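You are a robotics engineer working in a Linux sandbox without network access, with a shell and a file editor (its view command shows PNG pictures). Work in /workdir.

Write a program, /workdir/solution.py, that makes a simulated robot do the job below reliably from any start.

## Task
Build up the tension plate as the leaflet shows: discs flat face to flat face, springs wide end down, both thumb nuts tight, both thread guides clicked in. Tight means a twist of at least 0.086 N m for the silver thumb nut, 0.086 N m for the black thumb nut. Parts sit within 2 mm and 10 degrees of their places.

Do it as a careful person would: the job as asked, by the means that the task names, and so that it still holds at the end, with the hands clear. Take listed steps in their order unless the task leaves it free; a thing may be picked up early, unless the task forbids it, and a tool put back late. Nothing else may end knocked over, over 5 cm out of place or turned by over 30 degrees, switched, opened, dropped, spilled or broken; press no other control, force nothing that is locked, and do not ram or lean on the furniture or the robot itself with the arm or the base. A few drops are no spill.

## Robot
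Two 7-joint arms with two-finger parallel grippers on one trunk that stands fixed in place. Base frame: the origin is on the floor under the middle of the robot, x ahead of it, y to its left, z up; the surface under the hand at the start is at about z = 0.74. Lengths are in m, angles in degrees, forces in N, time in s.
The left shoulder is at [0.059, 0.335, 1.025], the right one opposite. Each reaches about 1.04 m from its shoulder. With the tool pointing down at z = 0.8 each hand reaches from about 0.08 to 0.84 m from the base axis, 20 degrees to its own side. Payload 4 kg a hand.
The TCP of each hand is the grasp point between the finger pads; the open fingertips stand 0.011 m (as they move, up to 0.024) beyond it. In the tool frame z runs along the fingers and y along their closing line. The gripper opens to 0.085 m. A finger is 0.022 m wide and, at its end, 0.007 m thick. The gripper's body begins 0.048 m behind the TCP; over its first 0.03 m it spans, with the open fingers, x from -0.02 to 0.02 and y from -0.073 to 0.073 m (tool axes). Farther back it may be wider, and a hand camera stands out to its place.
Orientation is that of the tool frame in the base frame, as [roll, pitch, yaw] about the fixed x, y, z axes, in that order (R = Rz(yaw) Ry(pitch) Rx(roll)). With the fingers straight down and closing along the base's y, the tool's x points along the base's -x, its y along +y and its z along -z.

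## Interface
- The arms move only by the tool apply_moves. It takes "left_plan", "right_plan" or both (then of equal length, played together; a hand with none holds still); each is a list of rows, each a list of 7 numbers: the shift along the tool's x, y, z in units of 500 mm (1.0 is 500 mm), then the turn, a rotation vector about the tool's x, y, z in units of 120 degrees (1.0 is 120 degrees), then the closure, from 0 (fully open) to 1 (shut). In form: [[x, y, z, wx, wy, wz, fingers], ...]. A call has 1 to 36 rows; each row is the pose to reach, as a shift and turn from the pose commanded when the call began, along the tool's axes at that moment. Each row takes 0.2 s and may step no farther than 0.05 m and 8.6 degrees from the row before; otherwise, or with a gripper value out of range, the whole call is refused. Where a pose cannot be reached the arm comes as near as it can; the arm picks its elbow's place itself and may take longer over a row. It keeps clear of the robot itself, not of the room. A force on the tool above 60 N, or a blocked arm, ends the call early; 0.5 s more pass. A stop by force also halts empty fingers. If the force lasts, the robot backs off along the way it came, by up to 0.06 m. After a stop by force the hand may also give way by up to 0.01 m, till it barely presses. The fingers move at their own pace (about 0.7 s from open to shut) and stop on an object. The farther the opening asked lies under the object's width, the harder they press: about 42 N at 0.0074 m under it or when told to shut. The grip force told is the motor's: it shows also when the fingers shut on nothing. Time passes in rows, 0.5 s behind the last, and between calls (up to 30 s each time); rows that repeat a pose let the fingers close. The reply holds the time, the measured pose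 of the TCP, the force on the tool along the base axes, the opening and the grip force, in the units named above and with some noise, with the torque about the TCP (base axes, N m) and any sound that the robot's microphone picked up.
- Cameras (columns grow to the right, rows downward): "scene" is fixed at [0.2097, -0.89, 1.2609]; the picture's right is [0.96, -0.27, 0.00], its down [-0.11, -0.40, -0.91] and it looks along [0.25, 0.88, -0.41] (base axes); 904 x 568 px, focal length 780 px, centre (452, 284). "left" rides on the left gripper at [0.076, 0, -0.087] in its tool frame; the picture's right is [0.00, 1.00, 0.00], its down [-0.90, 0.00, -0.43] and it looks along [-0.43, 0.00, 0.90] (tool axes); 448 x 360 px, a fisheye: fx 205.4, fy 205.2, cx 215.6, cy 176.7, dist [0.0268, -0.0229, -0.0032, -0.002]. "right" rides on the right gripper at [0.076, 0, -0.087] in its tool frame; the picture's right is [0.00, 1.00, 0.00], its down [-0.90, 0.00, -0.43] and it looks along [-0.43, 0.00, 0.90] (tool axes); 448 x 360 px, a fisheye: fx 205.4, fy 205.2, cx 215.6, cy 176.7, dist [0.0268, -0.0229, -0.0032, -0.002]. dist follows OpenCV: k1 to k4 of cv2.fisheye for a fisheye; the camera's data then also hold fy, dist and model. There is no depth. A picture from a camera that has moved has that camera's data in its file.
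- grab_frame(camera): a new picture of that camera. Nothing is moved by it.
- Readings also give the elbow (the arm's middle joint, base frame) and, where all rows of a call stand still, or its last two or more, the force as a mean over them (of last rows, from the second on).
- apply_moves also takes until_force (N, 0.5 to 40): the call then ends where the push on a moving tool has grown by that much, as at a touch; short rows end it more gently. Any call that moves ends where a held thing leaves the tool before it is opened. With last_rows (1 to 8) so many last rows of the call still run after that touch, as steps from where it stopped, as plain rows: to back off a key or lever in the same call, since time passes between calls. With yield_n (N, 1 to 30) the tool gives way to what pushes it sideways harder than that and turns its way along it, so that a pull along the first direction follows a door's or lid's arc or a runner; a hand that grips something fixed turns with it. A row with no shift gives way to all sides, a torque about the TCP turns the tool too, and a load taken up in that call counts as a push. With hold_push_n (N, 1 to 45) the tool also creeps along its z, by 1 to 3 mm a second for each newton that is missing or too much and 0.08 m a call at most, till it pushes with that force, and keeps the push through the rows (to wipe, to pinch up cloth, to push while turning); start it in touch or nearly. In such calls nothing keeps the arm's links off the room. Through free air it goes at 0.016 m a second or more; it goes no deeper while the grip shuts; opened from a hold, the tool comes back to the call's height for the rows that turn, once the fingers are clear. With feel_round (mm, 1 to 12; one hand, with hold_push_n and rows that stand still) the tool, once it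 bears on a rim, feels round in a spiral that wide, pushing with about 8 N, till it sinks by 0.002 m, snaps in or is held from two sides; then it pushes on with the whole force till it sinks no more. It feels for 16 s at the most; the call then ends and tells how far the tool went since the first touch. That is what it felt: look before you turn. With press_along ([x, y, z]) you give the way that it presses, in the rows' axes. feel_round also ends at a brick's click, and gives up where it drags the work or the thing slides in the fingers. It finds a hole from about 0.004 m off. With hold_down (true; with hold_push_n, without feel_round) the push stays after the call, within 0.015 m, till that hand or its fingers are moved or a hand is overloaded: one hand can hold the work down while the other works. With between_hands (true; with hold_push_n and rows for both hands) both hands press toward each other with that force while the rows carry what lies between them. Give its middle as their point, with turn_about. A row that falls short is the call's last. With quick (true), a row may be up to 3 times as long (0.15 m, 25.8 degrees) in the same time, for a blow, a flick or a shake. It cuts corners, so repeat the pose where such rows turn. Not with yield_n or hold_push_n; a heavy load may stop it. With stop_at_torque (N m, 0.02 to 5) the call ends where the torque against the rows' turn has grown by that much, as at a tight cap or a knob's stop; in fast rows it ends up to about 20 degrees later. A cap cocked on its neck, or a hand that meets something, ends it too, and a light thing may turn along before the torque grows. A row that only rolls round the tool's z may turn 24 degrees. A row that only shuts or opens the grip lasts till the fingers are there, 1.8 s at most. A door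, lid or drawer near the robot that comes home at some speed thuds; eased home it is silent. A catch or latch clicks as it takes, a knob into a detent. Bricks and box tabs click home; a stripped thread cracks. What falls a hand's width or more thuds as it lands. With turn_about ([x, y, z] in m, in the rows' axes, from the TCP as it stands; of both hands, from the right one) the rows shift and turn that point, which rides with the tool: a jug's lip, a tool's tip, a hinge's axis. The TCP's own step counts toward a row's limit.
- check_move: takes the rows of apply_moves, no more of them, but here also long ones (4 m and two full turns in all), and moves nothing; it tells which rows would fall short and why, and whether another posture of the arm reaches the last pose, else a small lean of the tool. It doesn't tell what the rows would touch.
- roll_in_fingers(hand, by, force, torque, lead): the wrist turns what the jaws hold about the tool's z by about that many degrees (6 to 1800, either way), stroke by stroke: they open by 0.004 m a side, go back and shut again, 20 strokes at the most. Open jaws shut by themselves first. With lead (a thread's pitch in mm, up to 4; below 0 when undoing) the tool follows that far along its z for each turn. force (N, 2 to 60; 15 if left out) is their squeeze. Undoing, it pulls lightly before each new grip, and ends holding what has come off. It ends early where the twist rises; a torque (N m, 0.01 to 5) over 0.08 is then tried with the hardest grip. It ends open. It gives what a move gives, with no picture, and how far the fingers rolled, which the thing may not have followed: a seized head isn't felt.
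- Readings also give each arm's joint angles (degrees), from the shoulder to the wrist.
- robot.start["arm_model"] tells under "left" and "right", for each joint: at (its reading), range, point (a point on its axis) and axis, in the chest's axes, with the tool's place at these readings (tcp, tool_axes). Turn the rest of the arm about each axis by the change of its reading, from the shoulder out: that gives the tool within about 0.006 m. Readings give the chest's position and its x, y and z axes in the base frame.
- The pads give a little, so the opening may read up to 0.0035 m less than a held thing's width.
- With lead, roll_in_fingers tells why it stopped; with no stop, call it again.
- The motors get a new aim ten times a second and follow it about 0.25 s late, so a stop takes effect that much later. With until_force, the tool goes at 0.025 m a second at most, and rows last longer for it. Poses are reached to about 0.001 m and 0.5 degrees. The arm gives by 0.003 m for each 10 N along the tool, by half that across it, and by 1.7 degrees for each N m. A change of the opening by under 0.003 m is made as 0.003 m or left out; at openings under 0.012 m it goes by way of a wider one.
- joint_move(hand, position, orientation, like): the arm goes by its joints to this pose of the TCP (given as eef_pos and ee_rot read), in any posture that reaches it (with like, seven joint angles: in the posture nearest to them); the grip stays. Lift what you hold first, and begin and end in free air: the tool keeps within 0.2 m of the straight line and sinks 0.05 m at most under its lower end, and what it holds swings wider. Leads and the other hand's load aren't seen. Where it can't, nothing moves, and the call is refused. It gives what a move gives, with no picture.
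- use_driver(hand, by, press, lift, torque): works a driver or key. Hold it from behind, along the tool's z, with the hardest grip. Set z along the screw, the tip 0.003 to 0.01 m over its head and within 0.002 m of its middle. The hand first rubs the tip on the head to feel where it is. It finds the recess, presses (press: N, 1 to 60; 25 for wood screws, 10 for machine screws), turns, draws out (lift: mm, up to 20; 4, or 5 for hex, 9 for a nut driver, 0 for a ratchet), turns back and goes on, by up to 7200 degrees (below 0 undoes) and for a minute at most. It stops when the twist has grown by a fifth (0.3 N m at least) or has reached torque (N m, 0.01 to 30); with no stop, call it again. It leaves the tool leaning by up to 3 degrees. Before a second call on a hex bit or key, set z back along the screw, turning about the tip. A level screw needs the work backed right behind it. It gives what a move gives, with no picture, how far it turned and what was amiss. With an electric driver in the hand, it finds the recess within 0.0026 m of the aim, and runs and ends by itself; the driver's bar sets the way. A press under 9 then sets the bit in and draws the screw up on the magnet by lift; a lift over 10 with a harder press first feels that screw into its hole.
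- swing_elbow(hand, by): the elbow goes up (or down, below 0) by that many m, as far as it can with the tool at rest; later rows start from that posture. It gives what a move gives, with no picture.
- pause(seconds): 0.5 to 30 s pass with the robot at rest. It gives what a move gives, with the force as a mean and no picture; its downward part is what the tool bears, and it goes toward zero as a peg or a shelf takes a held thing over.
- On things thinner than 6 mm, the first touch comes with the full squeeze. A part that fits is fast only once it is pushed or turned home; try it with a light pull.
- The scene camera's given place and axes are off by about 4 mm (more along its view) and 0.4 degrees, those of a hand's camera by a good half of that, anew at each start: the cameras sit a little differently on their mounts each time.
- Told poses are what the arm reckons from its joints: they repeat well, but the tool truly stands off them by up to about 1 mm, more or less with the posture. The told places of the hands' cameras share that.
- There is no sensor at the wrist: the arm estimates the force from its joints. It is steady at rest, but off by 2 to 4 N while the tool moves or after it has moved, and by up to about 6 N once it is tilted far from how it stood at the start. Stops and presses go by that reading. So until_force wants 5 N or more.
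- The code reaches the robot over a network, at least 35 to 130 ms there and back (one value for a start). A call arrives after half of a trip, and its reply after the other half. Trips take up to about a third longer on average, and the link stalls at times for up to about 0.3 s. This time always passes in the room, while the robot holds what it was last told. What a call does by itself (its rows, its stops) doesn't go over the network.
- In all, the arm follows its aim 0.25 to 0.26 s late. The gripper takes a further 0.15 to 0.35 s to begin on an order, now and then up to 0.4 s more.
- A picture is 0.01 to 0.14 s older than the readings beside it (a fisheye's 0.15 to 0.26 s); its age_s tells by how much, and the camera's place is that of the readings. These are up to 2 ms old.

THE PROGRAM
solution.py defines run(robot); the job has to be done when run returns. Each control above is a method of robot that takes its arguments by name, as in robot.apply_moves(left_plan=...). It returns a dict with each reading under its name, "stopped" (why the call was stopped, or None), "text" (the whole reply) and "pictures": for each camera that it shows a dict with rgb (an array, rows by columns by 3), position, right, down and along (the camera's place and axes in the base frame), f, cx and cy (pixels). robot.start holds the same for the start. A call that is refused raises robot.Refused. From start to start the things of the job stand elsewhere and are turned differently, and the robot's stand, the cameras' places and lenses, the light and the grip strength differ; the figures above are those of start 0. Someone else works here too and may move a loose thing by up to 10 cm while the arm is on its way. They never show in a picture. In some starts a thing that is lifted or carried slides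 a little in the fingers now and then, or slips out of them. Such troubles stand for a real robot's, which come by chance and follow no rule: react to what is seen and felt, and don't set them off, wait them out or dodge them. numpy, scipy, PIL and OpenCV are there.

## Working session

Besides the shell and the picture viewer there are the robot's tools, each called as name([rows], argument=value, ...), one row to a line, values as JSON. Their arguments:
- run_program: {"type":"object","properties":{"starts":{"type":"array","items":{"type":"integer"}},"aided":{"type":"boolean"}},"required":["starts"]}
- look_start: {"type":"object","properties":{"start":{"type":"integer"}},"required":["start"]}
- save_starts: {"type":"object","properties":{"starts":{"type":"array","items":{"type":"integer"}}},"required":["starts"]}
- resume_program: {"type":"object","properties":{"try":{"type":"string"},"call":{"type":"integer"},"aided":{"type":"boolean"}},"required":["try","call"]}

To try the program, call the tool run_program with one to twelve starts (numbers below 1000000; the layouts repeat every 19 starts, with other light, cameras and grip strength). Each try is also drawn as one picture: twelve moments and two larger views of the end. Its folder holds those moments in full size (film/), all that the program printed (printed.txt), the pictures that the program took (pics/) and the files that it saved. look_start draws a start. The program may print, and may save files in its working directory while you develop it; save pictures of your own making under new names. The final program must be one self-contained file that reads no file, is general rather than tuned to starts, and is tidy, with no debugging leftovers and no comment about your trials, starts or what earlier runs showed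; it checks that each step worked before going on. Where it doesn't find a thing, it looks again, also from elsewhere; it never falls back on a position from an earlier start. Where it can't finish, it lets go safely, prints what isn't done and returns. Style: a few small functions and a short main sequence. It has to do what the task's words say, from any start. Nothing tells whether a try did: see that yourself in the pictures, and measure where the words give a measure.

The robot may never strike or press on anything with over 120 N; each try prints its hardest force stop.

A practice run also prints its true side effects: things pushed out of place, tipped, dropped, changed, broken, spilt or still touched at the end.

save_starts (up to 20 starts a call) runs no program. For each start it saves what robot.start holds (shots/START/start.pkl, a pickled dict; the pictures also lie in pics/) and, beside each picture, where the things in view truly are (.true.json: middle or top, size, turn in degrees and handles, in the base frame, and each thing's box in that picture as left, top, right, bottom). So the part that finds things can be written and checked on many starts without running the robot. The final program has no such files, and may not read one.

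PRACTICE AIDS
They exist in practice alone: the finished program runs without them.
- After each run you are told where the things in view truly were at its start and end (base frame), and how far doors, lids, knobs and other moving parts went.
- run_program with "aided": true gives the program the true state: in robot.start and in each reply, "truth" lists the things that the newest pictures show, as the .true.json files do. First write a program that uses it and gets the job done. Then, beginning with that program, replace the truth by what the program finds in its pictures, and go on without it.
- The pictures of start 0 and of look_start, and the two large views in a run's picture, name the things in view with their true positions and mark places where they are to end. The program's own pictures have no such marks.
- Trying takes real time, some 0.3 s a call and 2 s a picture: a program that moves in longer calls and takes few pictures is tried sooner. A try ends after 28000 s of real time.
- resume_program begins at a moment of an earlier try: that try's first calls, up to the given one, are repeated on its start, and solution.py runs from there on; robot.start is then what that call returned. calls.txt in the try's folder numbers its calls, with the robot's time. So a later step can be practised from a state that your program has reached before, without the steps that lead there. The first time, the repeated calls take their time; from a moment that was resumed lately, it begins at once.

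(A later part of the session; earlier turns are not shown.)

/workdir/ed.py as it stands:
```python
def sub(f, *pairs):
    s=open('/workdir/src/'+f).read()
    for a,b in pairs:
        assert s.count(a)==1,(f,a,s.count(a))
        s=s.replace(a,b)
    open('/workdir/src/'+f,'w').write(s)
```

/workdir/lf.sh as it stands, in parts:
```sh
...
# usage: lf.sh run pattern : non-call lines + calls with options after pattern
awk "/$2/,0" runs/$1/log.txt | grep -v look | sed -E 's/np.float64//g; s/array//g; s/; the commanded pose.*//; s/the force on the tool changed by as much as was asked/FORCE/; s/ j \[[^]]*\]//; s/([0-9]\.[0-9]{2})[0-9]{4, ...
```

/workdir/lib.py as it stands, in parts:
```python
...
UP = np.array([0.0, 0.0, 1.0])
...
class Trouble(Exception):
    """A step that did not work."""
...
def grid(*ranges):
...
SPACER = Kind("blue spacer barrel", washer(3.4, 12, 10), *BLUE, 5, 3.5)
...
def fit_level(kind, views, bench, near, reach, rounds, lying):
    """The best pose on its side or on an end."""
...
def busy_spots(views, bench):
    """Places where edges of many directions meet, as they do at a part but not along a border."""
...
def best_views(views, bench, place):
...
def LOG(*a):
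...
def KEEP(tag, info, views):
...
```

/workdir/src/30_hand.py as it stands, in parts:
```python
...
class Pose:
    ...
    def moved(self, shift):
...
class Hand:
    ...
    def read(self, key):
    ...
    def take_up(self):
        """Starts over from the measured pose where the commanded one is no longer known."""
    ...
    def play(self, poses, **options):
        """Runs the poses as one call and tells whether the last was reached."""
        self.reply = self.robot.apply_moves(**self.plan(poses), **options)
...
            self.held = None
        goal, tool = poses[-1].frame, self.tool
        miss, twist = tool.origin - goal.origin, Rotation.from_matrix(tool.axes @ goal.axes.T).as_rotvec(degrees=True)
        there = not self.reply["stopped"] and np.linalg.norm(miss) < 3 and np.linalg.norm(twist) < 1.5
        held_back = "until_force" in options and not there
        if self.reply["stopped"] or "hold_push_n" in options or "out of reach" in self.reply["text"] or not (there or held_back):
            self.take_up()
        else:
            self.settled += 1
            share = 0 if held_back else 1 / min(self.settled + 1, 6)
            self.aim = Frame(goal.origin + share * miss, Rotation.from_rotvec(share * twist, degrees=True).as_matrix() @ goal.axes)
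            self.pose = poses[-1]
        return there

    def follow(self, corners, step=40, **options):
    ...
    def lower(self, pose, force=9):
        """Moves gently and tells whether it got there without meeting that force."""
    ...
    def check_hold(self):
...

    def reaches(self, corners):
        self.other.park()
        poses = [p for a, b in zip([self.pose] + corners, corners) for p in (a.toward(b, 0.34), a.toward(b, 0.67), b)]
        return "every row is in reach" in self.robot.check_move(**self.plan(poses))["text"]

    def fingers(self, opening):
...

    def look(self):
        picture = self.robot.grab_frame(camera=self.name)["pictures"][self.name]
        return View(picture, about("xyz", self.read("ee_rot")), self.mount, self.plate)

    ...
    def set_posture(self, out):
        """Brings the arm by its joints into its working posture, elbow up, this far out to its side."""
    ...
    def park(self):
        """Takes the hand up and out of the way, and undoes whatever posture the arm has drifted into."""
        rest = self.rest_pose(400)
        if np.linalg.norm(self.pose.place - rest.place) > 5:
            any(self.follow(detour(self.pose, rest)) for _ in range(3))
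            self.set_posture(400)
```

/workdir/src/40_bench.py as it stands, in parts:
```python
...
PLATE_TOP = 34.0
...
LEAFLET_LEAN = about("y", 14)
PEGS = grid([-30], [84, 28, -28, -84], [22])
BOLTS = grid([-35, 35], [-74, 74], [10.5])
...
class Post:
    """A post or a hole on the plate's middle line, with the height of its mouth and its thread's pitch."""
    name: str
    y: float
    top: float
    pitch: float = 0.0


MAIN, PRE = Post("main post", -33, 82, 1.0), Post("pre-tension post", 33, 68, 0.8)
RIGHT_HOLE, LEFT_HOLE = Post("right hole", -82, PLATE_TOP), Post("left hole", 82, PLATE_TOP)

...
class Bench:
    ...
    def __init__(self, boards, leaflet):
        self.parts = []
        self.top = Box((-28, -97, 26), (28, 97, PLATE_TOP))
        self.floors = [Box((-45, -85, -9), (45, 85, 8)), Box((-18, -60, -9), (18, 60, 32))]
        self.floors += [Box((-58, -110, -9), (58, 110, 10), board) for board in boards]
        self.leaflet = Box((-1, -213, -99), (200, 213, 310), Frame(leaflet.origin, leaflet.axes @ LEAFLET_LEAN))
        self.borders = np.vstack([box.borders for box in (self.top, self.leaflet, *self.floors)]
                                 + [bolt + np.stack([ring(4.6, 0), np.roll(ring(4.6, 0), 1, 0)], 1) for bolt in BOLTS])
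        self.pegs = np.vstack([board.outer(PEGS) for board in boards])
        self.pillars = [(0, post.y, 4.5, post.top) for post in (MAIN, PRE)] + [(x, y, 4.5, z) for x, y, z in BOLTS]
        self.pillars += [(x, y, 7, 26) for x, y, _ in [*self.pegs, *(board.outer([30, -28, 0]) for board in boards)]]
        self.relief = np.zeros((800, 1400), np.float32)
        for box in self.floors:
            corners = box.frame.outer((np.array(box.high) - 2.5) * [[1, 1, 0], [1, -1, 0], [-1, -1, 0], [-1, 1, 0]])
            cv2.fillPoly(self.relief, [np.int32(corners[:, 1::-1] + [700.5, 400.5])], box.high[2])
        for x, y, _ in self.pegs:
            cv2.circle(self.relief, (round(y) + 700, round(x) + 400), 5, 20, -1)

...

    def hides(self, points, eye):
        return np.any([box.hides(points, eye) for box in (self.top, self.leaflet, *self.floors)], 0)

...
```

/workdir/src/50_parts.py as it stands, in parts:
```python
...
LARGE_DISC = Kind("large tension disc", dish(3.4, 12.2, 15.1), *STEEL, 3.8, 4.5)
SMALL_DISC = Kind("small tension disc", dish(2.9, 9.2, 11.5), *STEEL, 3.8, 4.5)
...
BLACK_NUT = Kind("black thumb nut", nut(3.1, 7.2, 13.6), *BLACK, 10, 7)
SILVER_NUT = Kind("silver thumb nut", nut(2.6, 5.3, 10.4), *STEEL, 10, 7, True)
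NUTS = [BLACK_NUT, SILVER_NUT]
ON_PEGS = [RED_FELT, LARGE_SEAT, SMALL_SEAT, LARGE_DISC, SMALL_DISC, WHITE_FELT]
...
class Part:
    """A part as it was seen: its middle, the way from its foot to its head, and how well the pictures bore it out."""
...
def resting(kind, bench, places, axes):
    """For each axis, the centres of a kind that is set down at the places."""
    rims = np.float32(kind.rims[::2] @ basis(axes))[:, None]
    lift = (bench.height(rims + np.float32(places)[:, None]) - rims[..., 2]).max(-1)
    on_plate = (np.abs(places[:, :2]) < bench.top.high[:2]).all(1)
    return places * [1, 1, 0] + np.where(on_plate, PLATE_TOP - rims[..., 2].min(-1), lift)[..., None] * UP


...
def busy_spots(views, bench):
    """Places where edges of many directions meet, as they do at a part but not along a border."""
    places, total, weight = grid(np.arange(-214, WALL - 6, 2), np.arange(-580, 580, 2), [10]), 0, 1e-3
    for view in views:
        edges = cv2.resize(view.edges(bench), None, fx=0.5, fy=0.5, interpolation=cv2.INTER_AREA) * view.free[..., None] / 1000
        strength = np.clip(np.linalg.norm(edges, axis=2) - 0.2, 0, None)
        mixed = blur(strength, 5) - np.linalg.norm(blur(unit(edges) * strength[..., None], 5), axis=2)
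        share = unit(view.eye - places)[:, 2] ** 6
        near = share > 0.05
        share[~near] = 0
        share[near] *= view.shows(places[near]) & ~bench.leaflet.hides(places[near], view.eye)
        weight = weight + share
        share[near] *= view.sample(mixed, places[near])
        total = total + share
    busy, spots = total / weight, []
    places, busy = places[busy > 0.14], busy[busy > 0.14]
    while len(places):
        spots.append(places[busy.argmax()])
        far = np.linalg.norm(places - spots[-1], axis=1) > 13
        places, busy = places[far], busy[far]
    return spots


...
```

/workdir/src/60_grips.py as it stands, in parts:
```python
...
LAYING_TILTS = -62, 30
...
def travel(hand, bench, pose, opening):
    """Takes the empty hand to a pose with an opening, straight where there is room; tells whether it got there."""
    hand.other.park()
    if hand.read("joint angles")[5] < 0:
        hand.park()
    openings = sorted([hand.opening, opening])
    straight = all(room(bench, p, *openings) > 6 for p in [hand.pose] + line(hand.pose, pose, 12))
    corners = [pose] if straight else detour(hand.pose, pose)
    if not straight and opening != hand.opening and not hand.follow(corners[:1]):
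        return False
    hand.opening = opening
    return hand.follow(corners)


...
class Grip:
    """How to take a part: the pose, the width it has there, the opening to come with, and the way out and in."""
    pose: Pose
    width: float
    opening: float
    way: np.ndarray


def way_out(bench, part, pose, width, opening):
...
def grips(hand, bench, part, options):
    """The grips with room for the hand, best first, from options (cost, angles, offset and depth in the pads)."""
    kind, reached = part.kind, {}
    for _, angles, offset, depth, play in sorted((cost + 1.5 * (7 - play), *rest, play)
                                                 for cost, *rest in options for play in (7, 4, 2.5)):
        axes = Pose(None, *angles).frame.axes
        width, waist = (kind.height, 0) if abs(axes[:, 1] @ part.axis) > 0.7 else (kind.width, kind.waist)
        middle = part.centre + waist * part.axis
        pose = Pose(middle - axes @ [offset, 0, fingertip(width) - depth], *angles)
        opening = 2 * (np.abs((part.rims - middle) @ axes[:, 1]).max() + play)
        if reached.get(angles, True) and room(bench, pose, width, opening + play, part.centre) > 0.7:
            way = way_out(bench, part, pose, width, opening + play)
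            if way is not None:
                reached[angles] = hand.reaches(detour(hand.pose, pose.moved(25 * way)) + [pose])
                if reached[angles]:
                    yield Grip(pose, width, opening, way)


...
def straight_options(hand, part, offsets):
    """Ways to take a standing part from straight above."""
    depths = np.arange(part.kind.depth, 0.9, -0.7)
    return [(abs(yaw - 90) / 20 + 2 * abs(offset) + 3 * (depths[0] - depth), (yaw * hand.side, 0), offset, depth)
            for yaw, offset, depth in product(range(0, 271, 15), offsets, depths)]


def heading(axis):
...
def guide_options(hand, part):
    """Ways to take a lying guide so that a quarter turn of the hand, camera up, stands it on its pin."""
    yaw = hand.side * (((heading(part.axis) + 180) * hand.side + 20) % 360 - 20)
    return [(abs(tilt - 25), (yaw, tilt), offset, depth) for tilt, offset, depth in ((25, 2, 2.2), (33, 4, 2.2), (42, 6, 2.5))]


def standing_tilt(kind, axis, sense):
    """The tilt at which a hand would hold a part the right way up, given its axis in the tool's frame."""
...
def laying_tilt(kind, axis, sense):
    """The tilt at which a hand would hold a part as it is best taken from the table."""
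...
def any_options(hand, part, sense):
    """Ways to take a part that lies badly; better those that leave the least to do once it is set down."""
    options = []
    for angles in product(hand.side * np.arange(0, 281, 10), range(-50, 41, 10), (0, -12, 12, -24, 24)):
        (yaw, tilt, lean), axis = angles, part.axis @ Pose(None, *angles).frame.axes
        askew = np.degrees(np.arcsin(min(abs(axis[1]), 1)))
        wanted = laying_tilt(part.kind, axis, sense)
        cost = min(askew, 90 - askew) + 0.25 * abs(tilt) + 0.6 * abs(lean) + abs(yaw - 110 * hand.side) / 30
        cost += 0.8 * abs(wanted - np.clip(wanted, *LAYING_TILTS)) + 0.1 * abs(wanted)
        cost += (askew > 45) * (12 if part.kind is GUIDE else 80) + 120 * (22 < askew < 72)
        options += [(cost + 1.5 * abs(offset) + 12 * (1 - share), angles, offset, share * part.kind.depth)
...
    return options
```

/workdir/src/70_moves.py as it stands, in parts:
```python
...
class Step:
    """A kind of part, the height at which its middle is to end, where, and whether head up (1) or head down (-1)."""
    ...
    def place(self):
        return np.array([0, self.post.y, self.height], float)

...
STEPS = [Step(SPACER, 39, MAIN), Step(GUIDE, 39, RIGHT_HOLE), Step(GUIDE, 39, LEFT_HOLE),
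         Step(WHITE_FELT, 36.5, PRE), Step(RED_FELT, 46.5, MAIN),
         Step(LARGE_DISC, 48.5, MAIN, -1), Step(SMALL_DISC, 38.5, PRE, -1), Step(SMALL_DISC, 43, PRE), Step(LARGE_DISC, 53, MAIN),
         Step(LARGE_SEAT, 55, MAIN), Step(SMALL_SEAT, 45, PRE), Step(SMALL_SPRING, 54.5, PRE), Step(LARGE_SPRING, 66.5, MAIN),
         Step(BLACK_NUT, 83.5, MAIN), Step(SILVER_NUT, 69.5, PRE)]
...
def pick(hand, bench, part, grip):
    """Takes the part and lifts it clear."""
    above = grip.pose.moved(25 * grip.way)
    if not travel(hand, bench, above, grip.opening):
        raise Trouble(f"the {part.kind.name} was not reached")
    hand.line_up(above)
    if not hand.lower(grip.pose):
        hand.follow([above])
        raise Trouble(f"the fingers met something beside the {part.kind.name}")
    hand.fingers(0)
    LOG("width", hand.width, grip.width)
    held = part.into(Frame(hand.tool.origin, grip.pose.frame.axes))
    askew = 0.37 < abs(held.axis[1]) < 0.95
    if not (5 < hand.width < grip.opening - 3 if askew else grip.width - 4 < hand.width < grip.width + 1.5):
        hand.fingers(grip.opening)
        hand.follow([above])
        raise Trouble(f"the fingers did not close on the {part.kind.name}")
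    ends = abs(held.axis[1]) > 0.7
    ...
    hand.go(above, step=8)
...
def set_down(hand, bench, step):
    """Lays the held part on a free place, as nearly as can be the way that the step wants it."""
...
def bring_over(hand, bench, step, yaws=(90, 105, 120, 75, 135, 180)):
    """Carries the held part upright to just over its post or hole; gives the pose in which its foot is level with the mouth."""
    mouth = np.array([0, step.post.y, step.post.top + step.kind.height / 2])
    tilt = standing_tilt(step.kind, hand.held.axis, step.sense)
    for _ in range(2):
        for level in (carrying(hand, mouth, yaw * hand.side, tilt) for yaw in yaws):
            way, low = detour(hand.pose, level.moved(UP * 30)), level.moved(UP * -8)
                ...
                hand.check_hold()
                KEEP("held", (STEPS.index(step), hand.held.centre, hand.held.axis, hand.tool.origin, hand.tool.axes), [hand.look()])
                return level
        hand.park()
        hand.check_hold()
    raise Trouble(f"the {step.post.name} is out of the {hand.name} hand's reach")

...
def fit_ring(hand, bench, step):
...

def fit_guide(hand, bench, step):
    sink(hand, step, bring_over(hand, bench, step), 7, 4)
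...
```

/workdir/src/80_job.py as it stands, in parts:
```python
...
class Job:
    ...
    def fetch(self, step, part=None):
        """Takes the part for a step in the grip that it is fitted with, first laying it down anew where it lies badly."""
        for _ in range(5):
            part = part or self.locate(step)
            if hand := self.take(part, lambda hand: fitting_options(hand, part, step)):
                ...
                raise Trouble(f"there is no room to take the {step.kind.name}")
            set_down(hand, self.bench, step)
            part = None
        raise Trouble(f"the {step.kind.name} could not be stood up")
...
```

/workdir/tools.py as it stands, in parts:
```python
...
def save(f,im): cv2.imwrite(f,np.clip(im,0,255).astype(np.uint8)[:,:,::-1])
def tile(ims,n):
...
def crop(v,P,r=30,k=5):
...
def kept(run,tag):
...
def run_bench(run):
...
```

```bash
cd /workdir; grep '^stock blue' runs/020_start54/log.txt | head -3 | cut -c1-200; cat > t34.py <<'E'
from tools import *
lib.LOG=lambda *a:None
run='020_start54'; B=run_bench(run); d=next(kept(run,'again')); V=d['views']; c=np.array([-15,-27,39.])
S=np.array(busy_spots(V,B)); print(len(S),S[np.argsort(np.linalg.norm((S-c)[:,:2],axis=1))[:5]])
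print(fit_level(SPACER,best_views(V,B,c),B,c,4,3,False))
save('/tmp/a.png',tile([crop(v,c,40,3)[0] for v in best_views(V,B,c)],4))
E
python3 t34.py | cut -c1-300; grep -B5 -A1 'TROUBLE the thread guide was not\|TROUBLE the right hand did not' runs/020_start{39,40}/log.txt runs/019_start32/log.txt -h | grep -E '^#[0-9]* t|^grip|^TROU' | sed -E 's/np.float64//g; s/array//g; s/F \[[^]]*\]//; s/right hand out of reach, approached as far as the arm can//' | cut -c1-250
```

```text
stock blue spacer barrel [  69.48 -257.3     5.  ] 1 0.87 |
stock blue spacer barrel
stock blue spacer barrel
105 [[ -8. -28.  10.]
 [-14. -16.  10.]
 [-18. -46.  10.]
 [  4. -22.  10.]
 [  4. -36.  10.]]
Part(kind=<lib.Kind object at 0x7f752d0ff4d0>, centre=array([-14.3 , -26.83,  39.  ]), axis=array([0., 0., 1.]), score=np.float64(0.6641583474538966))
#363 t=652.7 apply l n=18  [0.3207, 0.4001, 0.9999] [-179.7, 0.0, -160.2]  w 0.0852 0.1 j [42, -6, 54, 119, 5, 64, 170] 
#364 t=655.7 joint l n=0  [0.32, 0.4001, 1.0004] [-179.7, 0.0, -160.2]  w 0.0852 0.1 j [0, -2, 15, 118, 0, 64, 175] 
grip right Grip(pose=Pose(place=([-122.72,   96.77,   27.51]), yaw=(-75.22222222222223), tilt=25, lean=0.0), width=(13.0), opening=(26.999242976708608), way=([-0.11,  0.41,  0.91]))
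#366 t=661.5 apply r n=19  [0.351, 0.1565, 0.7907] [-179.9, 24.8, 105.2]  w 0.0272 0.0 j [70, 64, 7, 51, 9, 84, 37] 
TROUBLE the thread guide was not reached
#367 t=663.5 apply r n=7  [0.3513, 0.1563, 0.8803] [-179.9, 24.8, 105.2]  w 0.0272 0.1 j [70, 59, 9, 46, 9, 94, 40] 
#405 t=705.6 apply r n=24  [0.3765, -0.0581, 0.8798] [-179.9, 0.2, -66.4]  w 0.0129 23.7 j [7, 36, -51, 105, -146, -55, 41] 
#406 t=712.7 apply r n=24  [0.4587, -0.1042, 0.8796] [179.7, 0.0, 89.3]  w 0.0129 23.9 j [-5, 89, -118, 98, -95, -117, 175] 
#407 t=713.5 apply r n=15  [0.4587, -0.1041, 0.8797] [179.7, 0.0, 89.3]  w 0.0129 24.0 j [-5, 89, -118, 98, -95, -117, 175] : row 1 (row 1: joint 6, 7 at its end (1 is at the shoulder); short by 0.004 m and 7.0 degrees)
TROUBLE the right hand did not get there (out of reach)
#491 t=870.3 apply r n=24  [0.4173, -0.0981, 0.8794] [-179.9, 0.0, -71.8]  w 0.0129 24.1 j [-5, 43, -62, 104, -137, -61, 35] 
#492 t=876.1 apply r n=24  [0.4581, -0.1033, 0.8793] [179.8, 0.1, 89.7]  w 0.0129 23.9 j [-5, 89, -118, 97, -95, -117, 176] 
#493 t=877.0 apply r n=16  [0.458, -0.1033, 0.8794] [179.8, 0.1, 89.7]  w 0.0129 23.9 j [-5, 89, -118, 97, -95, -117, 176] : row 2 (row 2: joint 6, 7 at its end (1 is at the shoulder); short by 0.005 m and 7.0 degrees)
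TROUBLE the right hand did not get there (out of reach)
#237 t=407.1 apply l n=19  [0.3184, 0.3996, 1.0006] [-179.9, 0.1, -159.7]  w 0.0848 0.0 j [42, -6, 54, 119, 6, 65, 168] 
#238 t=410.1 joint l n=0  [0.3201, 0.3994, 1.0004] [180.0, 0.1, -160.1]  w 0.0848 0.1 j [2, -3, 17, 118, 1, 64, 174] 
grip right Grip(pose=Pose(place=([-151.62,   44.04,   27.5 ]), yaw=(-90.22222222222223), tilt=25, lean=0.0), width=(13.0), opening=(26.998978545439417), way=([0.  , 0.42, 0.91]))
#240 t=415.4 apply r n=16  [0.376, 0.0065, 0.7916] [179.8, 24.8, 90.0]  w 0.0269 0.0 j [67, 53, 21, 81, -1, 68, 39] 
TROUBLE the thread guide was not reached
#241 t=417.4 apply r n=7  [0.3762, 0.0065, 0.8797] [179.8, 24.8, 90.0]  w 0.0269 0.1 j [67, 45, 21, 78, 1, 78, 40] 
```

```bash
cd /workdir && python3 - <<'E'
from ed import sub
sub('30_hand.py',
('''        there = not self.reply["stopped"] and np.linalg.norm(miss) < 3 and np.linalg.norm(twist) < 1.5
        held_back = "until_force" in options and not there
        if self.reply["stopped"] or "hold_push_n" in options or "out of reach" in self.reply["text"] or not (there or held_back):
            self.take_up()
        else:
            self.settled += 1
            share = 0 if held_back else 1 / min(self.settled + 1, 6)
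''','''        off, gentle = max(np.linalg.norm(miss), 2 * np.linalg.norm(twist)), "until_force" in options
        if self.reply["stopped"] or "hold_push_n" in options or "out of reach" in self.reply["text"] or (off > 3 and not gentle):
            self.take_up()
        else:
            self.settled += 1
            share = 0 if off > 3 else 1 / min(self.settled + 1, 6)
'''),
('''        return there
''','''        return not self.reply["stopped"] and off < (3 if gentle else 7)
'''),
('''    def look(self):
''','''    def pinch(self, width):
        """Shuts gently with the fingertips pressed down, to catch a rim that lies flat on something."""
        self.lower(self.pose.moved(UP * -10), 6)
        self.play([self.pose] * 3, hold_push_n=14)
        self.opening = width - 4
        self.play([self.pose] * 6, hold_push_n=14)

    def look(self):
'''),
('''            self.set_posture(400)
''','''            self.set_posture(400)

    def get_ready(self):
        """Has the other hand out of the way and this one's wrist bent the usual way."""
        self.other.park()
        if self.read("joint angles")[5] < 0:
            self.park()
'''),
('''    def reaches(self, corners):
        self.other.park()
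''','''    def reaches(self, corners):
        self.other.park()
'''))
sub('40_bench.py',
('''    """A post or a hole on the plate's middle line, with the height of its mouth and its thread's pitch."""
    name: str
    y: float
''','''    """A post, a peg or a hole, with the height of its mouth and its thread's pitch."""
    name: str
    x: float
    y: float
'''),
('Post("main post", -33, 82, 1.0), Post("pre-tension post", 33, 68, 0.8)','Post("main post", 0, -33, 82, 1.0), Post("pre-tension post", 0, 33, 68, 0.8)'),
('Post("right hole", -82, PLATE_TOP), Post("left hole", 82, PLATE_TOP)','Post("right hole", 0, -82, PLATE_TOP), Post("left hole", 0, 82, PLATE_TOP)'),
('''    def hides(self, points, eye):
''','''    def on_plate(self, places):
        return (np.abs(places[:, :2]) < self.top.high[:2]).all(1)

    def hides(self, points, eye):
'''))
sub('50_parts.py',
('''    on_plate = (np.abs(places[:, :2]) < bench.top.high[:2]).all(1)
    return places * [1, 1, 0] + np.where(on_plate,''','''    return places * [1, 1, 0] + np.where(bench.on_plate(places),'''),
('''[10]), 0, 1e-3
''','''[10]), 0, 1e-3
    places[bench.on_plate(places), 2] = PLATE_TOP + 5
'''),
('NUTS = [BLACK_NUT, SILVER_NUT]','NUTS, DISCS = [BLACK_NUT, SILVER_NUT], [LARGE_DISC, SMALL_DISC]'))
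sub('60_grips.py',
('''    hand.other.park()
    if hand.read("joint angles")[5] < 0:
        hand.park()
''','''    hand.get_ready()
'''),
('''    way: np.ndarray
''','''    way: np.ndarray
    pinched: bool
'''),
('''and the way out and in."""''','''and the way out and in.

    A disc is pinched where the fingertips have no room to reach past its rim.
    """'''),
("yield Grip(pose, width, opening, way)","yield Grip(pose, width, opening, way, kind in DISCS and depth < 0)"),
('''    depths = np.arange(part.kind.depth, 0.9, -0.7)
''','''    depths = [4.5, 3.8, 3.1, 2.4, -2] if part.kind in DISCS else np.arange(part.kind.depth, 0.9, -0.7)
'''),
('''    yaw = hand.side * (((heading(part.axis) + 180) * hand.side + 20) % 360 - 20)
    return [(abs(tilt - 25), (yaw, tilt), offset, depth) for tilt, offset, depth in ((25, 2, 2.2), (33, 4, 2.2), (42, 6, 2.5))]
''','''    yaw = ((heading(part.axis) + 180) * hand.side + 50) % 360 - 50
    return [(tilt, (yaw * hand.side, tilt), offset, depth) for tilt, offset, depth in ((25, 2, 2.2), (33, 4, 2.2), (42, 6, 2.5))]
'''),
("range(-50, 41, 10)","range(-50, 51, 10)"),
('''        options += [(cost + 1.5 * abs(offset) + 12 * (1 - share), angles, offset, share * part.kind.depth)
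                    for offset, share in product((0, -4, 4, -7, 7), (1, 0.7, 0.35, -0.5))]
''','''        shares = (1, 0.7) + (-0.5,) * (tilt == lean == 0) if part.kind in DISCS else (1, 0.7, 0.35, -0.5)
        options += [(cost + 1.5 * abs(offset) + 12 * (1 - share), angles, offset, share * part.kind.depth)
                    for offset, share in product((0, -4, 4, -7, 7), shares)]
'''))
sub('70_moves.py',
('''        return np.array([0, self.post.y, self.height], float)''','''        return np.array([self.post.x, self.post.y, self.height], float)'''),
('''    hand.fingers(0)
    LOG("width"''','''    if grip.pinched:
        hand.pinch(grip.width)
    else:
        hand.fingers(0)
    LOG("width"'''),
('''    mouth = np.array([0, step.post.y, step.post.top + step.kind.height / 2])
    tilt = standing_tilt(step.kind, hand.held.axis, step.sense)
    for _ in range(2):
''','''    mouth = np.array([step.post.x, step.post.y, step.post.top + step.kind.height / 2])
    tilt = standing_tilt(step.kind, hand.held.axis, step.sense)
    for prepare in (hand.get_ready, hand.park):
        prepare()
        hand.check_hold()
'''),
('''        hand.park()
        hand.check_hold()
    raise Trouble(f"the {step.post.name} is out''','''    raise Trouble(f"the {step.post.name} is out'''),
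('''KEEP("held", (STEPS.index(step), ''','''KEEP("held", (STEPS.index(step) if step in STEPS else -1, '''),
('''def fit_guide(''','''def lay_anew(hand, bench, step):
    """Sets the held part down to be taken better; a disc that can't be turned over at once goes on a free peg first."""
    kind, wanted = hand.held.kind, laying_tilt(hand.held.kind, hand.held.axis, step.sense)
    pegs = [peg for peg in bench.pegs if peg[1] * hand.side > 0 and not any(map(Part(kind, peg, UP).overlaps, bench.parts))]
    if kind in DISCS and abs(wanted - np.clip(wanted, *LAYING_TILTS)) > 85 and pegs:
        x, y, z = min(pegs, key=np.linalg.norm)
        fit_ring(hand, bench, Step(kind, z, Post("peg", x, y, PEG_TOP), -step.sense))
        bench.parts.append(Part(kind, np.array([x, y, z]), UP * -step.sense, 1))
    else:
        set_down(hand, bench, step)


def fit_guide('''))
sub('40_bench.py',
("PEGS = grid([-30], [84, 28, -28, -84], [22])","PEGS, PEG_TOP = grid([-30], [84, 28, -28, -84], [22]), 26"),
("(x, y, 7, 26)","(x, y, 7, PEG_TOP)"))
sub('80_job.py',
('''            set_down(hand, self.bench, step)
            part = None''','''            lay_anew(hand, self.bench, step)
            part = None'''),
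('''        for _ in range(5):
            trouble = None''','''        for _ in range(8):
            trouble = None'''))
E
./build.sh; cat t23.py
```

```text
from tools import *
class R: 
    Refused=Exception
for n in map(int,sys.argv[1:]):
    d=scene(n); J=Job.__new__(Job); J.bench=d['bench']; J.todo=list(STEPS); t0=time.time()
    J.take_stock(d['views']+d['cal']); out=[]
    for t in d['parts']:
        k=KIND[t['name']]; near=lambda p:p.kind is k and np.linalg.norm(p.centre[:2]-t['c'][:2])<9
        c=[p for p in J.bench.parts if near(p)]; sp=[p for p in J.spare if p.kind is k]
        if c:
            if c[0].score<.4: out.append(f'{k.name} {c[0].score:.2f}')
        else: out.append(f'!!{k.name} spare '+' '.join('*'*int(near(p))+f'{p.score:.2f}' for p in sp[:6]))
    F=[f'{p.kind.name}{p.centre.round()}{p.score:.2f}' for p in J.bench.parts if not any(t['name']==p.kind.name and np.linalg.norm(p.centre[:2]-t['c'][:2])<9 for t in d['parts'])]
    print(n,f'{time.time()-t0:.0f}s',' | '.join(out),'FALSE' if F else '',*F,'sparemax',f'{max([p.score for p in J.spare],default=0):.2f}',flush=True)
```

```bash
cd /workdir && ls && wc -l src/*.py
```

```text
build.sh
cache
cal1.py
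cal2.py
cal6.npy
cal_1.py
dev_head.py
e.py
ed.py
exp1.py
exp2.py
exp20.py
exp21.py
exp22.py
exp23.py
exp3.py
exp4.py
exp_survey.py
geo1.py
geo2.py
geo3.py
lf.sh
lg.sh
lib.py
mosaic.py
o1
o2
old
pics
res_head.py
runs
shots
solution.py
src
st.sh
start0
t1.py
t10.py
t11.py
t12.py
t13.py
t14.py
t15.py
t16.py
t17.py
t18.py
t19.py
t2.py
t20.py
t21.py
t22.py
t23.py
t24.py
t25.py
t26.py
t27.py
t3.py
t30.py
t31.py
t32.py
t33.py
t34.py
t3s.py
t4.py
t5.py
t6.py
t7.py
t8.py
t9.py
tab.py
tools.py
v
vis.py
   93 src/10_base.py
   86 src/20_view.py
  188 src/30_hand.py
  183 src/40_bench.py
  266 src/50_parts.py
  173 src/60_grips.py
  238 src/70_moves.py
  189 src/80_job.py
 1416 total
```

```bash
cd /workdir && cat src/10_base.py src/20_view.py src/30_hand.py
```

```text
"""Builds up the thread tension plate in the leaflet's order, finding everything with the hand cameras.

Lengths are in mm and angles in degrees. Places are in the plate's frame: its origin is on the table under the
plate's middle, with x away from the robot, y to the left and z up.
"""
from contextlib import suppress
from dataclasses import dataclass, field, replace
from functools import cache, cached_property
from itertools import combinations, islice, product

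import cv2
import numpy as np
from scipy import ndimage, optimize
from scipy.spatial.transform import Rotation

UP = np.array([0.0, 0.0, 1.0])
FULL_OPEN = 85.3
SIDES = {"right": -1, "left": 1}


class Trouble(Exception):
    """A step that did not work."""


def about(axis, degrees):
    return Rotation.from_euler(axis, degrees, degrees=True).as_matrix()


def unit(v):
    return v / (np.linalg.norm(v, axis=-1, keepdims=True) + 1e-12)


def dot(a, b):
    return np.einsum("...i,...i->...", a, b)


def grid(*ranges):
    return np.stack(np.meshgrid(*ranges, indexing="ij"), -1).reshape(-1, len(ranges)).astype(float)


def ring(radius, height):
    angles = np.linspace(0, 2 * np.pi, max(8, round(2.5 * radius)), endpoint=False)
    return np.column_stack([radius * np.cos(angles), radius * np.sin(angles), np.full(len(angles), height)])


def blur(image, sigma):
    return cv2.GaussianBlur(image, (0, 0), sigma)


@dataclass
class Frame:
    """An origin and three axes, as the columns of a matrix."""
    origin: np.ndarray
    axes: np.ndarray

    @classmethod
    def flat(cls, x, y, yaw, z=0.0):
        return cls(np.array([x, y, z], float), about("z", yaw))

    def outer(self, points):
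        return self.origin + np.asarray(points) @ self.axes.T

    def inner(self, points):
        return (np.asarray(points) - self.origin) @ self.axes


@dataclass
class Box:
    """A block between two corners of a frame."""
    low: tuple
    high: tuple
    frame: Frame = field(default_factory=lambda: Frame.flat(0, 0, 0))

    def gap(self, points):
        """How far the points are outside; below zero inside."""
        p = self.frame.inner(points)
        over = np.maximum(self.low - p, p - self.high)
        return np.linalg.norm(np.maximum(over, 0), axis=-1) + np.minimum(over.max(-1), 0)

    @property
    def borders(self):
        """Its edges above the table, as the ends of short pieces."""
        corners = grid(*zip(np.maximum(self.low, [-np.inf, -np.inf, 0]), self.high))
        lines = [np.linspace(a, b, int(np.abs(b - a).max() / 8) + 2) for a, b in combinations(corners, 2) if (a != b).sum() == 1]
        return self.frame.outer(np.vstack([np.stack([ends[:-1], ends[1:]], 1) for ends in lines]))

    def hides(self, points, eye):
        p = self.frame.inner(points)
        ray = self.frame.inner(eye) - p + 1e-9
        a, b = (np.add(self.low, 1) - p) / ray, (np.subtract(self.high, 1) - p) / ray
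        return np.minimum(a, b).max(-1).clip(0) < np.maximum(a, b).min(-1).clip(None, 1)


# ---------------------------------------------------------------- pictures

OPEN_GRIPPER = np.array([[10, 360], [20, 295], [52, 238], [92, 234], [126, 196], [156, 196], [158, 238], [142, 276],
                         [152, 283], [278, 283], [288, 276], [272, 238], [272, 196], [304, 196], [338, 234],
                         [376, 238], [412, 295], [422, 360]])


THICK = 7


def lookup(image, pixels):
    """The image's values at the pixels, interpolated; zero outside."""
    flat = pixels.reshape(-1, 2).astype(np.float32)
    padded = np.pad(flat, ((0, -len(flat) % 1024), (0, 0))).reshape(-1, 1024, 2)
    values = cv2.remap(image, padded, None, cv2.INTER_LINEAR).reshape(-1, *image.shape[2:])
    return values[:len(flat)].reshape(pixels.shape[:-1] + image.shape[2:])


def edge_field(image):
    """Each edge as a vector at twice its normal's angle, about as long for a faint edge as for a strong one."""
    gx, gy = cv2.Sobel(image, cv2.CV_32F, 1, 0), cv2.Sobel(image, cv2.CV_32F, 0, 1)
    xx, yy, xy = dot(gx, gx), dot(gy, gy), dot(gx, gy)
    strength = np.sqrt(xx + yy) + 1e-6
    noise = np.median(strength[strength > 1e-3])
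    return np.dstack([xx - yy, 2 * xy]) / (strength * (np.sqrt(blur(xx + yy, 3)) + 2 * noise))[..., None]


@cache
def free_pixels(shape, cx, cy, radius):
    """One where a hand camera sees past its open gripper, zero elsewhere."""
    rows, columns = np.indices(shape)
    return cv2.fillPoly(np.float32(np.hypot(columns - cx, rows - cy) < radius), [OPEN_GRIPPER], 0)


class View:
    """One fisheye picture with the place of its camera."""

    def __init__(self, picture, tool, mount, frame):
        self.picture, self.tool, self.kept_edges = picture, tool, None
        self.free = free_pixels(picture["rgb"].shape[:2], picture["cx"], picture["cy"], picture["f"])
        self.remount(mount, frame)

    @property
    def rgb(self):
        return np.float32(self.picture["rgb"])

    def remount(self, mount, frame):
        """Corrects the camera's told place by a shift and a turn along the tool's axes."""
        told = np.array([self.picture[k] for k in ("right", "down", "along")], float).T
        self.eye = frame.inner(np.multiply(self.picture["position"], 1000) + self.tool @ mount[:3])
        self.axes = frame.axes.T @ Rotation.from_rotvec(self.tool @ mount[3:], degrees=True).as_matrix() @ told

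    @cached_property
    def tone(self):
        """Log colour as lightness, redness and blueness, each against the table's."""
        log = np.log(blur(self.rgb, 0.6) + 8)
        seen = log[self.free > 0]
        low, high = np.percentile(seen.mean(1), [55, 90])
        log -= np.median(seen[(seen.mean(1) >= low) & (seen.mean(1) <= high)], 0)
        return np.dstack([log.mean(2), log[..., 0] - log[..., 1], log[..., 2] - log[..., 1]])

    def edges(self, bench):
        """The edge field at twice the picture's size, in thousandths, less what the bench's own borders explain."""
        if self.kept_edges is None:
            edges = edge_field(blur(cv2.resize(self.rgb, None, fx=2, fy=2, interpolation=cv2.INTER_CUBIC), 1.0))
            pieces, known = bench.borders[self.shows(bench.borders).all(1)], np.zeros_like(edges)
            for start, end in 2 * self.project(pieces[~bench.hides(pieces.mean(1), self.eye)]) + 0.5:
                u, v = unit(end - start)
                cv2.line(known, np.int32(start.round()), np.int32(end.round()), (v * v - u * u, -2 * u * v), THICK)
            self.kept_edges = np.int16(1000 * (edges - dot(edges, known).clip(0)[..., None] * known))
        return self.kept_edges

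    def project(self, points):
        p, q = self.picture, (points - self.eye) @ self.axes
        radius = np.hypot(q[..., 0], q[..., 1]) + 1e-12
        angle = np.arctan2(radius, q[..., 2])
        bent = np.where(angle < 1.3, angle * np.polyval([*p["dist"][::-1], 1], angle ** 2), 9) / radius
        return q[..., :2] * bent[..., None] * [p["f"], p["fy"]] + [p["cx"], p["cy"]]

    def sample(self, image, points):
        return lookup(image, self.project(points))

    def shows(self, points):
        return self.sample(self.free, points) > 0.99


# ---------------------------------------------------------------- the hands

CRUISE = 140
CAMERA = 76, 0, -87
ROUGH_PLATE = 500, 0, 0, 740


@dataclass
class Pose:
    """Where the TCP is. The fingers point down, the camera toward the robot; they lean left, tilt away, then yaw."""
    place: np.ndarray
    yaw: float
    tilt: float = 0.0
    lean: float = 0.0

    @property
    def frame(self):
        return Frame(self.place, about("ZYX", [self.yaw, -self.tilt, self.lean]) * [-1, 1, -1])

    def apart(self, other):
        """The distance and the angle between two poses."""
        return np.linalg.norm(other.place - self.place), np.linalg.norm([other.yaw - self.yaw, other.tilt - self.tilt, other.lean - self.lean])

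    def moved(self, shift):
        return replace(self, place=self.place + shift)

    def toward(self, other, share):
        return Pose(*(a + share * (b - a) for a, b in zip(vars(self).values(), vars(other).values())))


def line(start, end, step):
    """The poses of a straight move, no more than a step or 8 degrees apart."""
    count = int(max(np.divide(start.apart(end), [step, 7.5]))) + 1
    return [start.toward(end, (k + 1) / count) for k in range(count)]


def detour(start, end):
    """The corners of a way that goes up, across well in front of the leaflet, and down."""
    def raised(pose):
        return pose.moved(UP * max(CRUISE - pose.place[2], 0))

    def drawn_back(pose):
        return Pose(np.minimum(raised(pose).place, [-20, np.inf, np.inf]), pose.yaw)
    return [raised(start), drawn_back(start), drawn_back(end), raised(end), end]


def fingertip(opening):
    """How far the fingertips stand beyond the TCP."""
    return np.sqrt(57.15 ** 2 - (opening / 2 - 5.7) ** 2) - 32.7


class Hand:
    """One arm with its gripper and camera, moved by poses in the plate's frame as this arm reckons it."""

    def __init__(self, robot, name):
        self.robot, self.name, self.side = robot, name, SIDES[name]
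        self.reply, self.opening, self.other = robot.start, FULL_OPEN, None
        self.held, self.held_width = None, 0
        self.mount, self.plate = np.zeros(6), Frame.flat(*ROUGH_PLATE)
        self.take_up()

    def read(self, key):
        return self.reply[f"{self.name}_{key}"]

    @property
    def tool(self):
        return Frame(self.plate.inner(np.multiply(self.read("eef_pos"), 1000)),
                     self.plate.axes.T @ about("xyz", self.read("ee_rot")))

    @property
    def width(self):
        return 1000 * self.read("width")

    def take_up(self):
        """Starts over from the measured pose where the commanded one is no longer known."""
        self.aim, self.settled = self.tool, 0
        near = self.side * (135 - self.read("joint angles")[6])
        yaw, pitch, lean = Rotation.from_matrix(self.aim.axes * [-1, 1, -1]).as_euler("ZYX", degrees=True)
        self.pose = Pose(self.aim.origin, near + (yaw - near + 180) % 360 - 180, -pitch, lean)

    def call(self, control, **arguments):
        self.reply = getattr(self.robot, control)(hand=self.name, **arguments)
        self.take_up()
        return self.reply

    def plan(self, poses):
        closure = float(np.clip(1 - self.opening / FULL_OPEN, 0, 1))
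        turns = Rotation.from_matrix([self.aim.axes.T @ pose.frame.axes for pose in poses]).as_rotvec(degrees=True)
        return {f"{self.name}_plan": [[*(self.aim.inner(pose.place) / 500), *(turn / 120), closure]
                                      for pose, turn in zip(poses, turns)]}

    def play(self, poses, **options):
        """Runs the poses as one call and tells whether the last was reached."""
        self.reply = self.robot.apply_moves(**self.plan(poses), **options)
        if "left the tool" in (self.reply["stopped"] or "") or self.width < 1.5:
            self.held = None
        goal, tool = poses[-1].frame, self.tool
        miss, twist = tool.origin - goal.origin, Rotation.from_matrix(tool.axes @ goal.axes.T).as_rotvec(degrees=True)
        off, gentle = max(np.linalg.norm(miss), 2 * np.linalg.norm(twist)), "until_force" in options
        if self.reply["stopped"] or "hold_push_n" in options or "out of reach" in self.reply["text"] or (off > 3 and not gentle):
            self.take_up()
        else:
            self.settled += 1
            share = 0 if off > 3 else 1 / min(self.settled + 1, 6)
            self.aim = Frame(goal.origin + share * miss, Rotation.from_rotvec(share * twist, degrees=True).as_matrix() @ goal.axes)
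            self.pose = poses[-1]
        return not self.reply["stopped"] and off < (3 if gentle else 7)

    def follow(self, corners, step=40, **options):
        """Moves from corner to corner, coming to rest at each; tells whether the last was reached."""
        poses, start = [self.pose], self.pose
        for corner in corners:
            if sum(start.apart(corner)) > 0.01:
                poses += line(start, corner, step) + [corner]
            start = corner
        calls = [poses[k:k + 22] for k in range(0, len(poses), 22)]
        return all(self.play(rows + rows[-1:] * 2, **options) for rows in calls)

    def go(self, *corners, step=40):
        if not self.follow(corners, step):
            raise Trouble(f"the {self.name} hand did not get there ({self.reply['stopped'] or 'out of reach'})")

    def line_up(self, pose):
        """Goes to a pose near by, and makes up for what it misses it by sideways."""
        for _ in range(3):
            self.go(pose, step=10)
            if np.linalg.norm((self.tool.origin - pose.place)[:2]) < 0.7:
                return
            self.take_up()

    def lower(self, pose, force=9):
        """Moves gently and tells whether it got there without meeting that force."""
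        return self.follow([pose], 4, until_force=force)

    def check_hold(self):
        if not self.held:
            raise Trouble(f"a part slipped out of the {self.name} hand")
        if abs(self.width - self.held_width) > 3:
            raise Trouble(f"the {self.held.kind.name} turned in the fingers")

    def feel_round(self):
        """Presses the held part down and feels round for the place where it sinks."""
        self.play([self.pose] * 3, hold_push_n=6, feel_round=3, press_along=list(-UP @ self.aim.axes))

    def reaches(self, corners):
        self.other.park()
        poses = [p for a, b in zip([self.pose] + corners, corners) for p in (a.toward(b, 0.34), a.toward(b, 0.67), b)]
        return "every row is in reach" in self.robot.check_move(**self.plan(poses))["text"]

    def fingers(self, opening):
        self.opening = opening
        self.play([self.pose] * 3)

    def pinch(self, width):
        """Shuts gently with the fingertips pressed down, to catch a rim that lies flat on something."""
        self.lower(self.pose.moved(UP * -10), 6)
        self.play([self.pose] * 3, hold_push_n=14)
        self.opening = width - 4
        self.play([self.pose] * 6, hold_push_n=14)

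    def look(self):
        picture = self.robot.grab_frame(camera=self.name)["pictures"][self.name]
        return View(picture, about("xyz", self.read("ee_rot")), self.mount, self.plate)

    def rest_pose(self, out):
        return Pose(self.plate.inner([320, out * self.side, 1000]), 20.0 * self.side)

    def set_posture(self, out):
        """Brings the arm by its joints into its working posture, elbow up, this far out to its side."""
        frame = self.rest_pose(out).frame
        angles = Rotation.from_matrix(self.plate.axes @ frame.axes).as_euler("xyz", degrees=True)
        self.call("joint_move", position=list(self.plate.outer(frame.origin) / 1000), orientation=list(angles),
                  like=[-20, 10, -30, 105, 10, 70, 130])

    def park(self):
        """Takes the hand up and out of the way, and undoes whatever posture the arm has drifted into."""
        rest = self.rest_pose(400)
        if np.linalg.norm(self.pose.place - rest.place) > 5:
            any(self.follow(detour(self.pose, rest)) for _ in range(3))
            self.set_posture(400)

    def get_ready(self):
        """Has the other hand out of the way and this one's wrist bent the usual way."""
        self.other.park()
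        if self.read("joint angles")[5] < 0:
            self.park()
```

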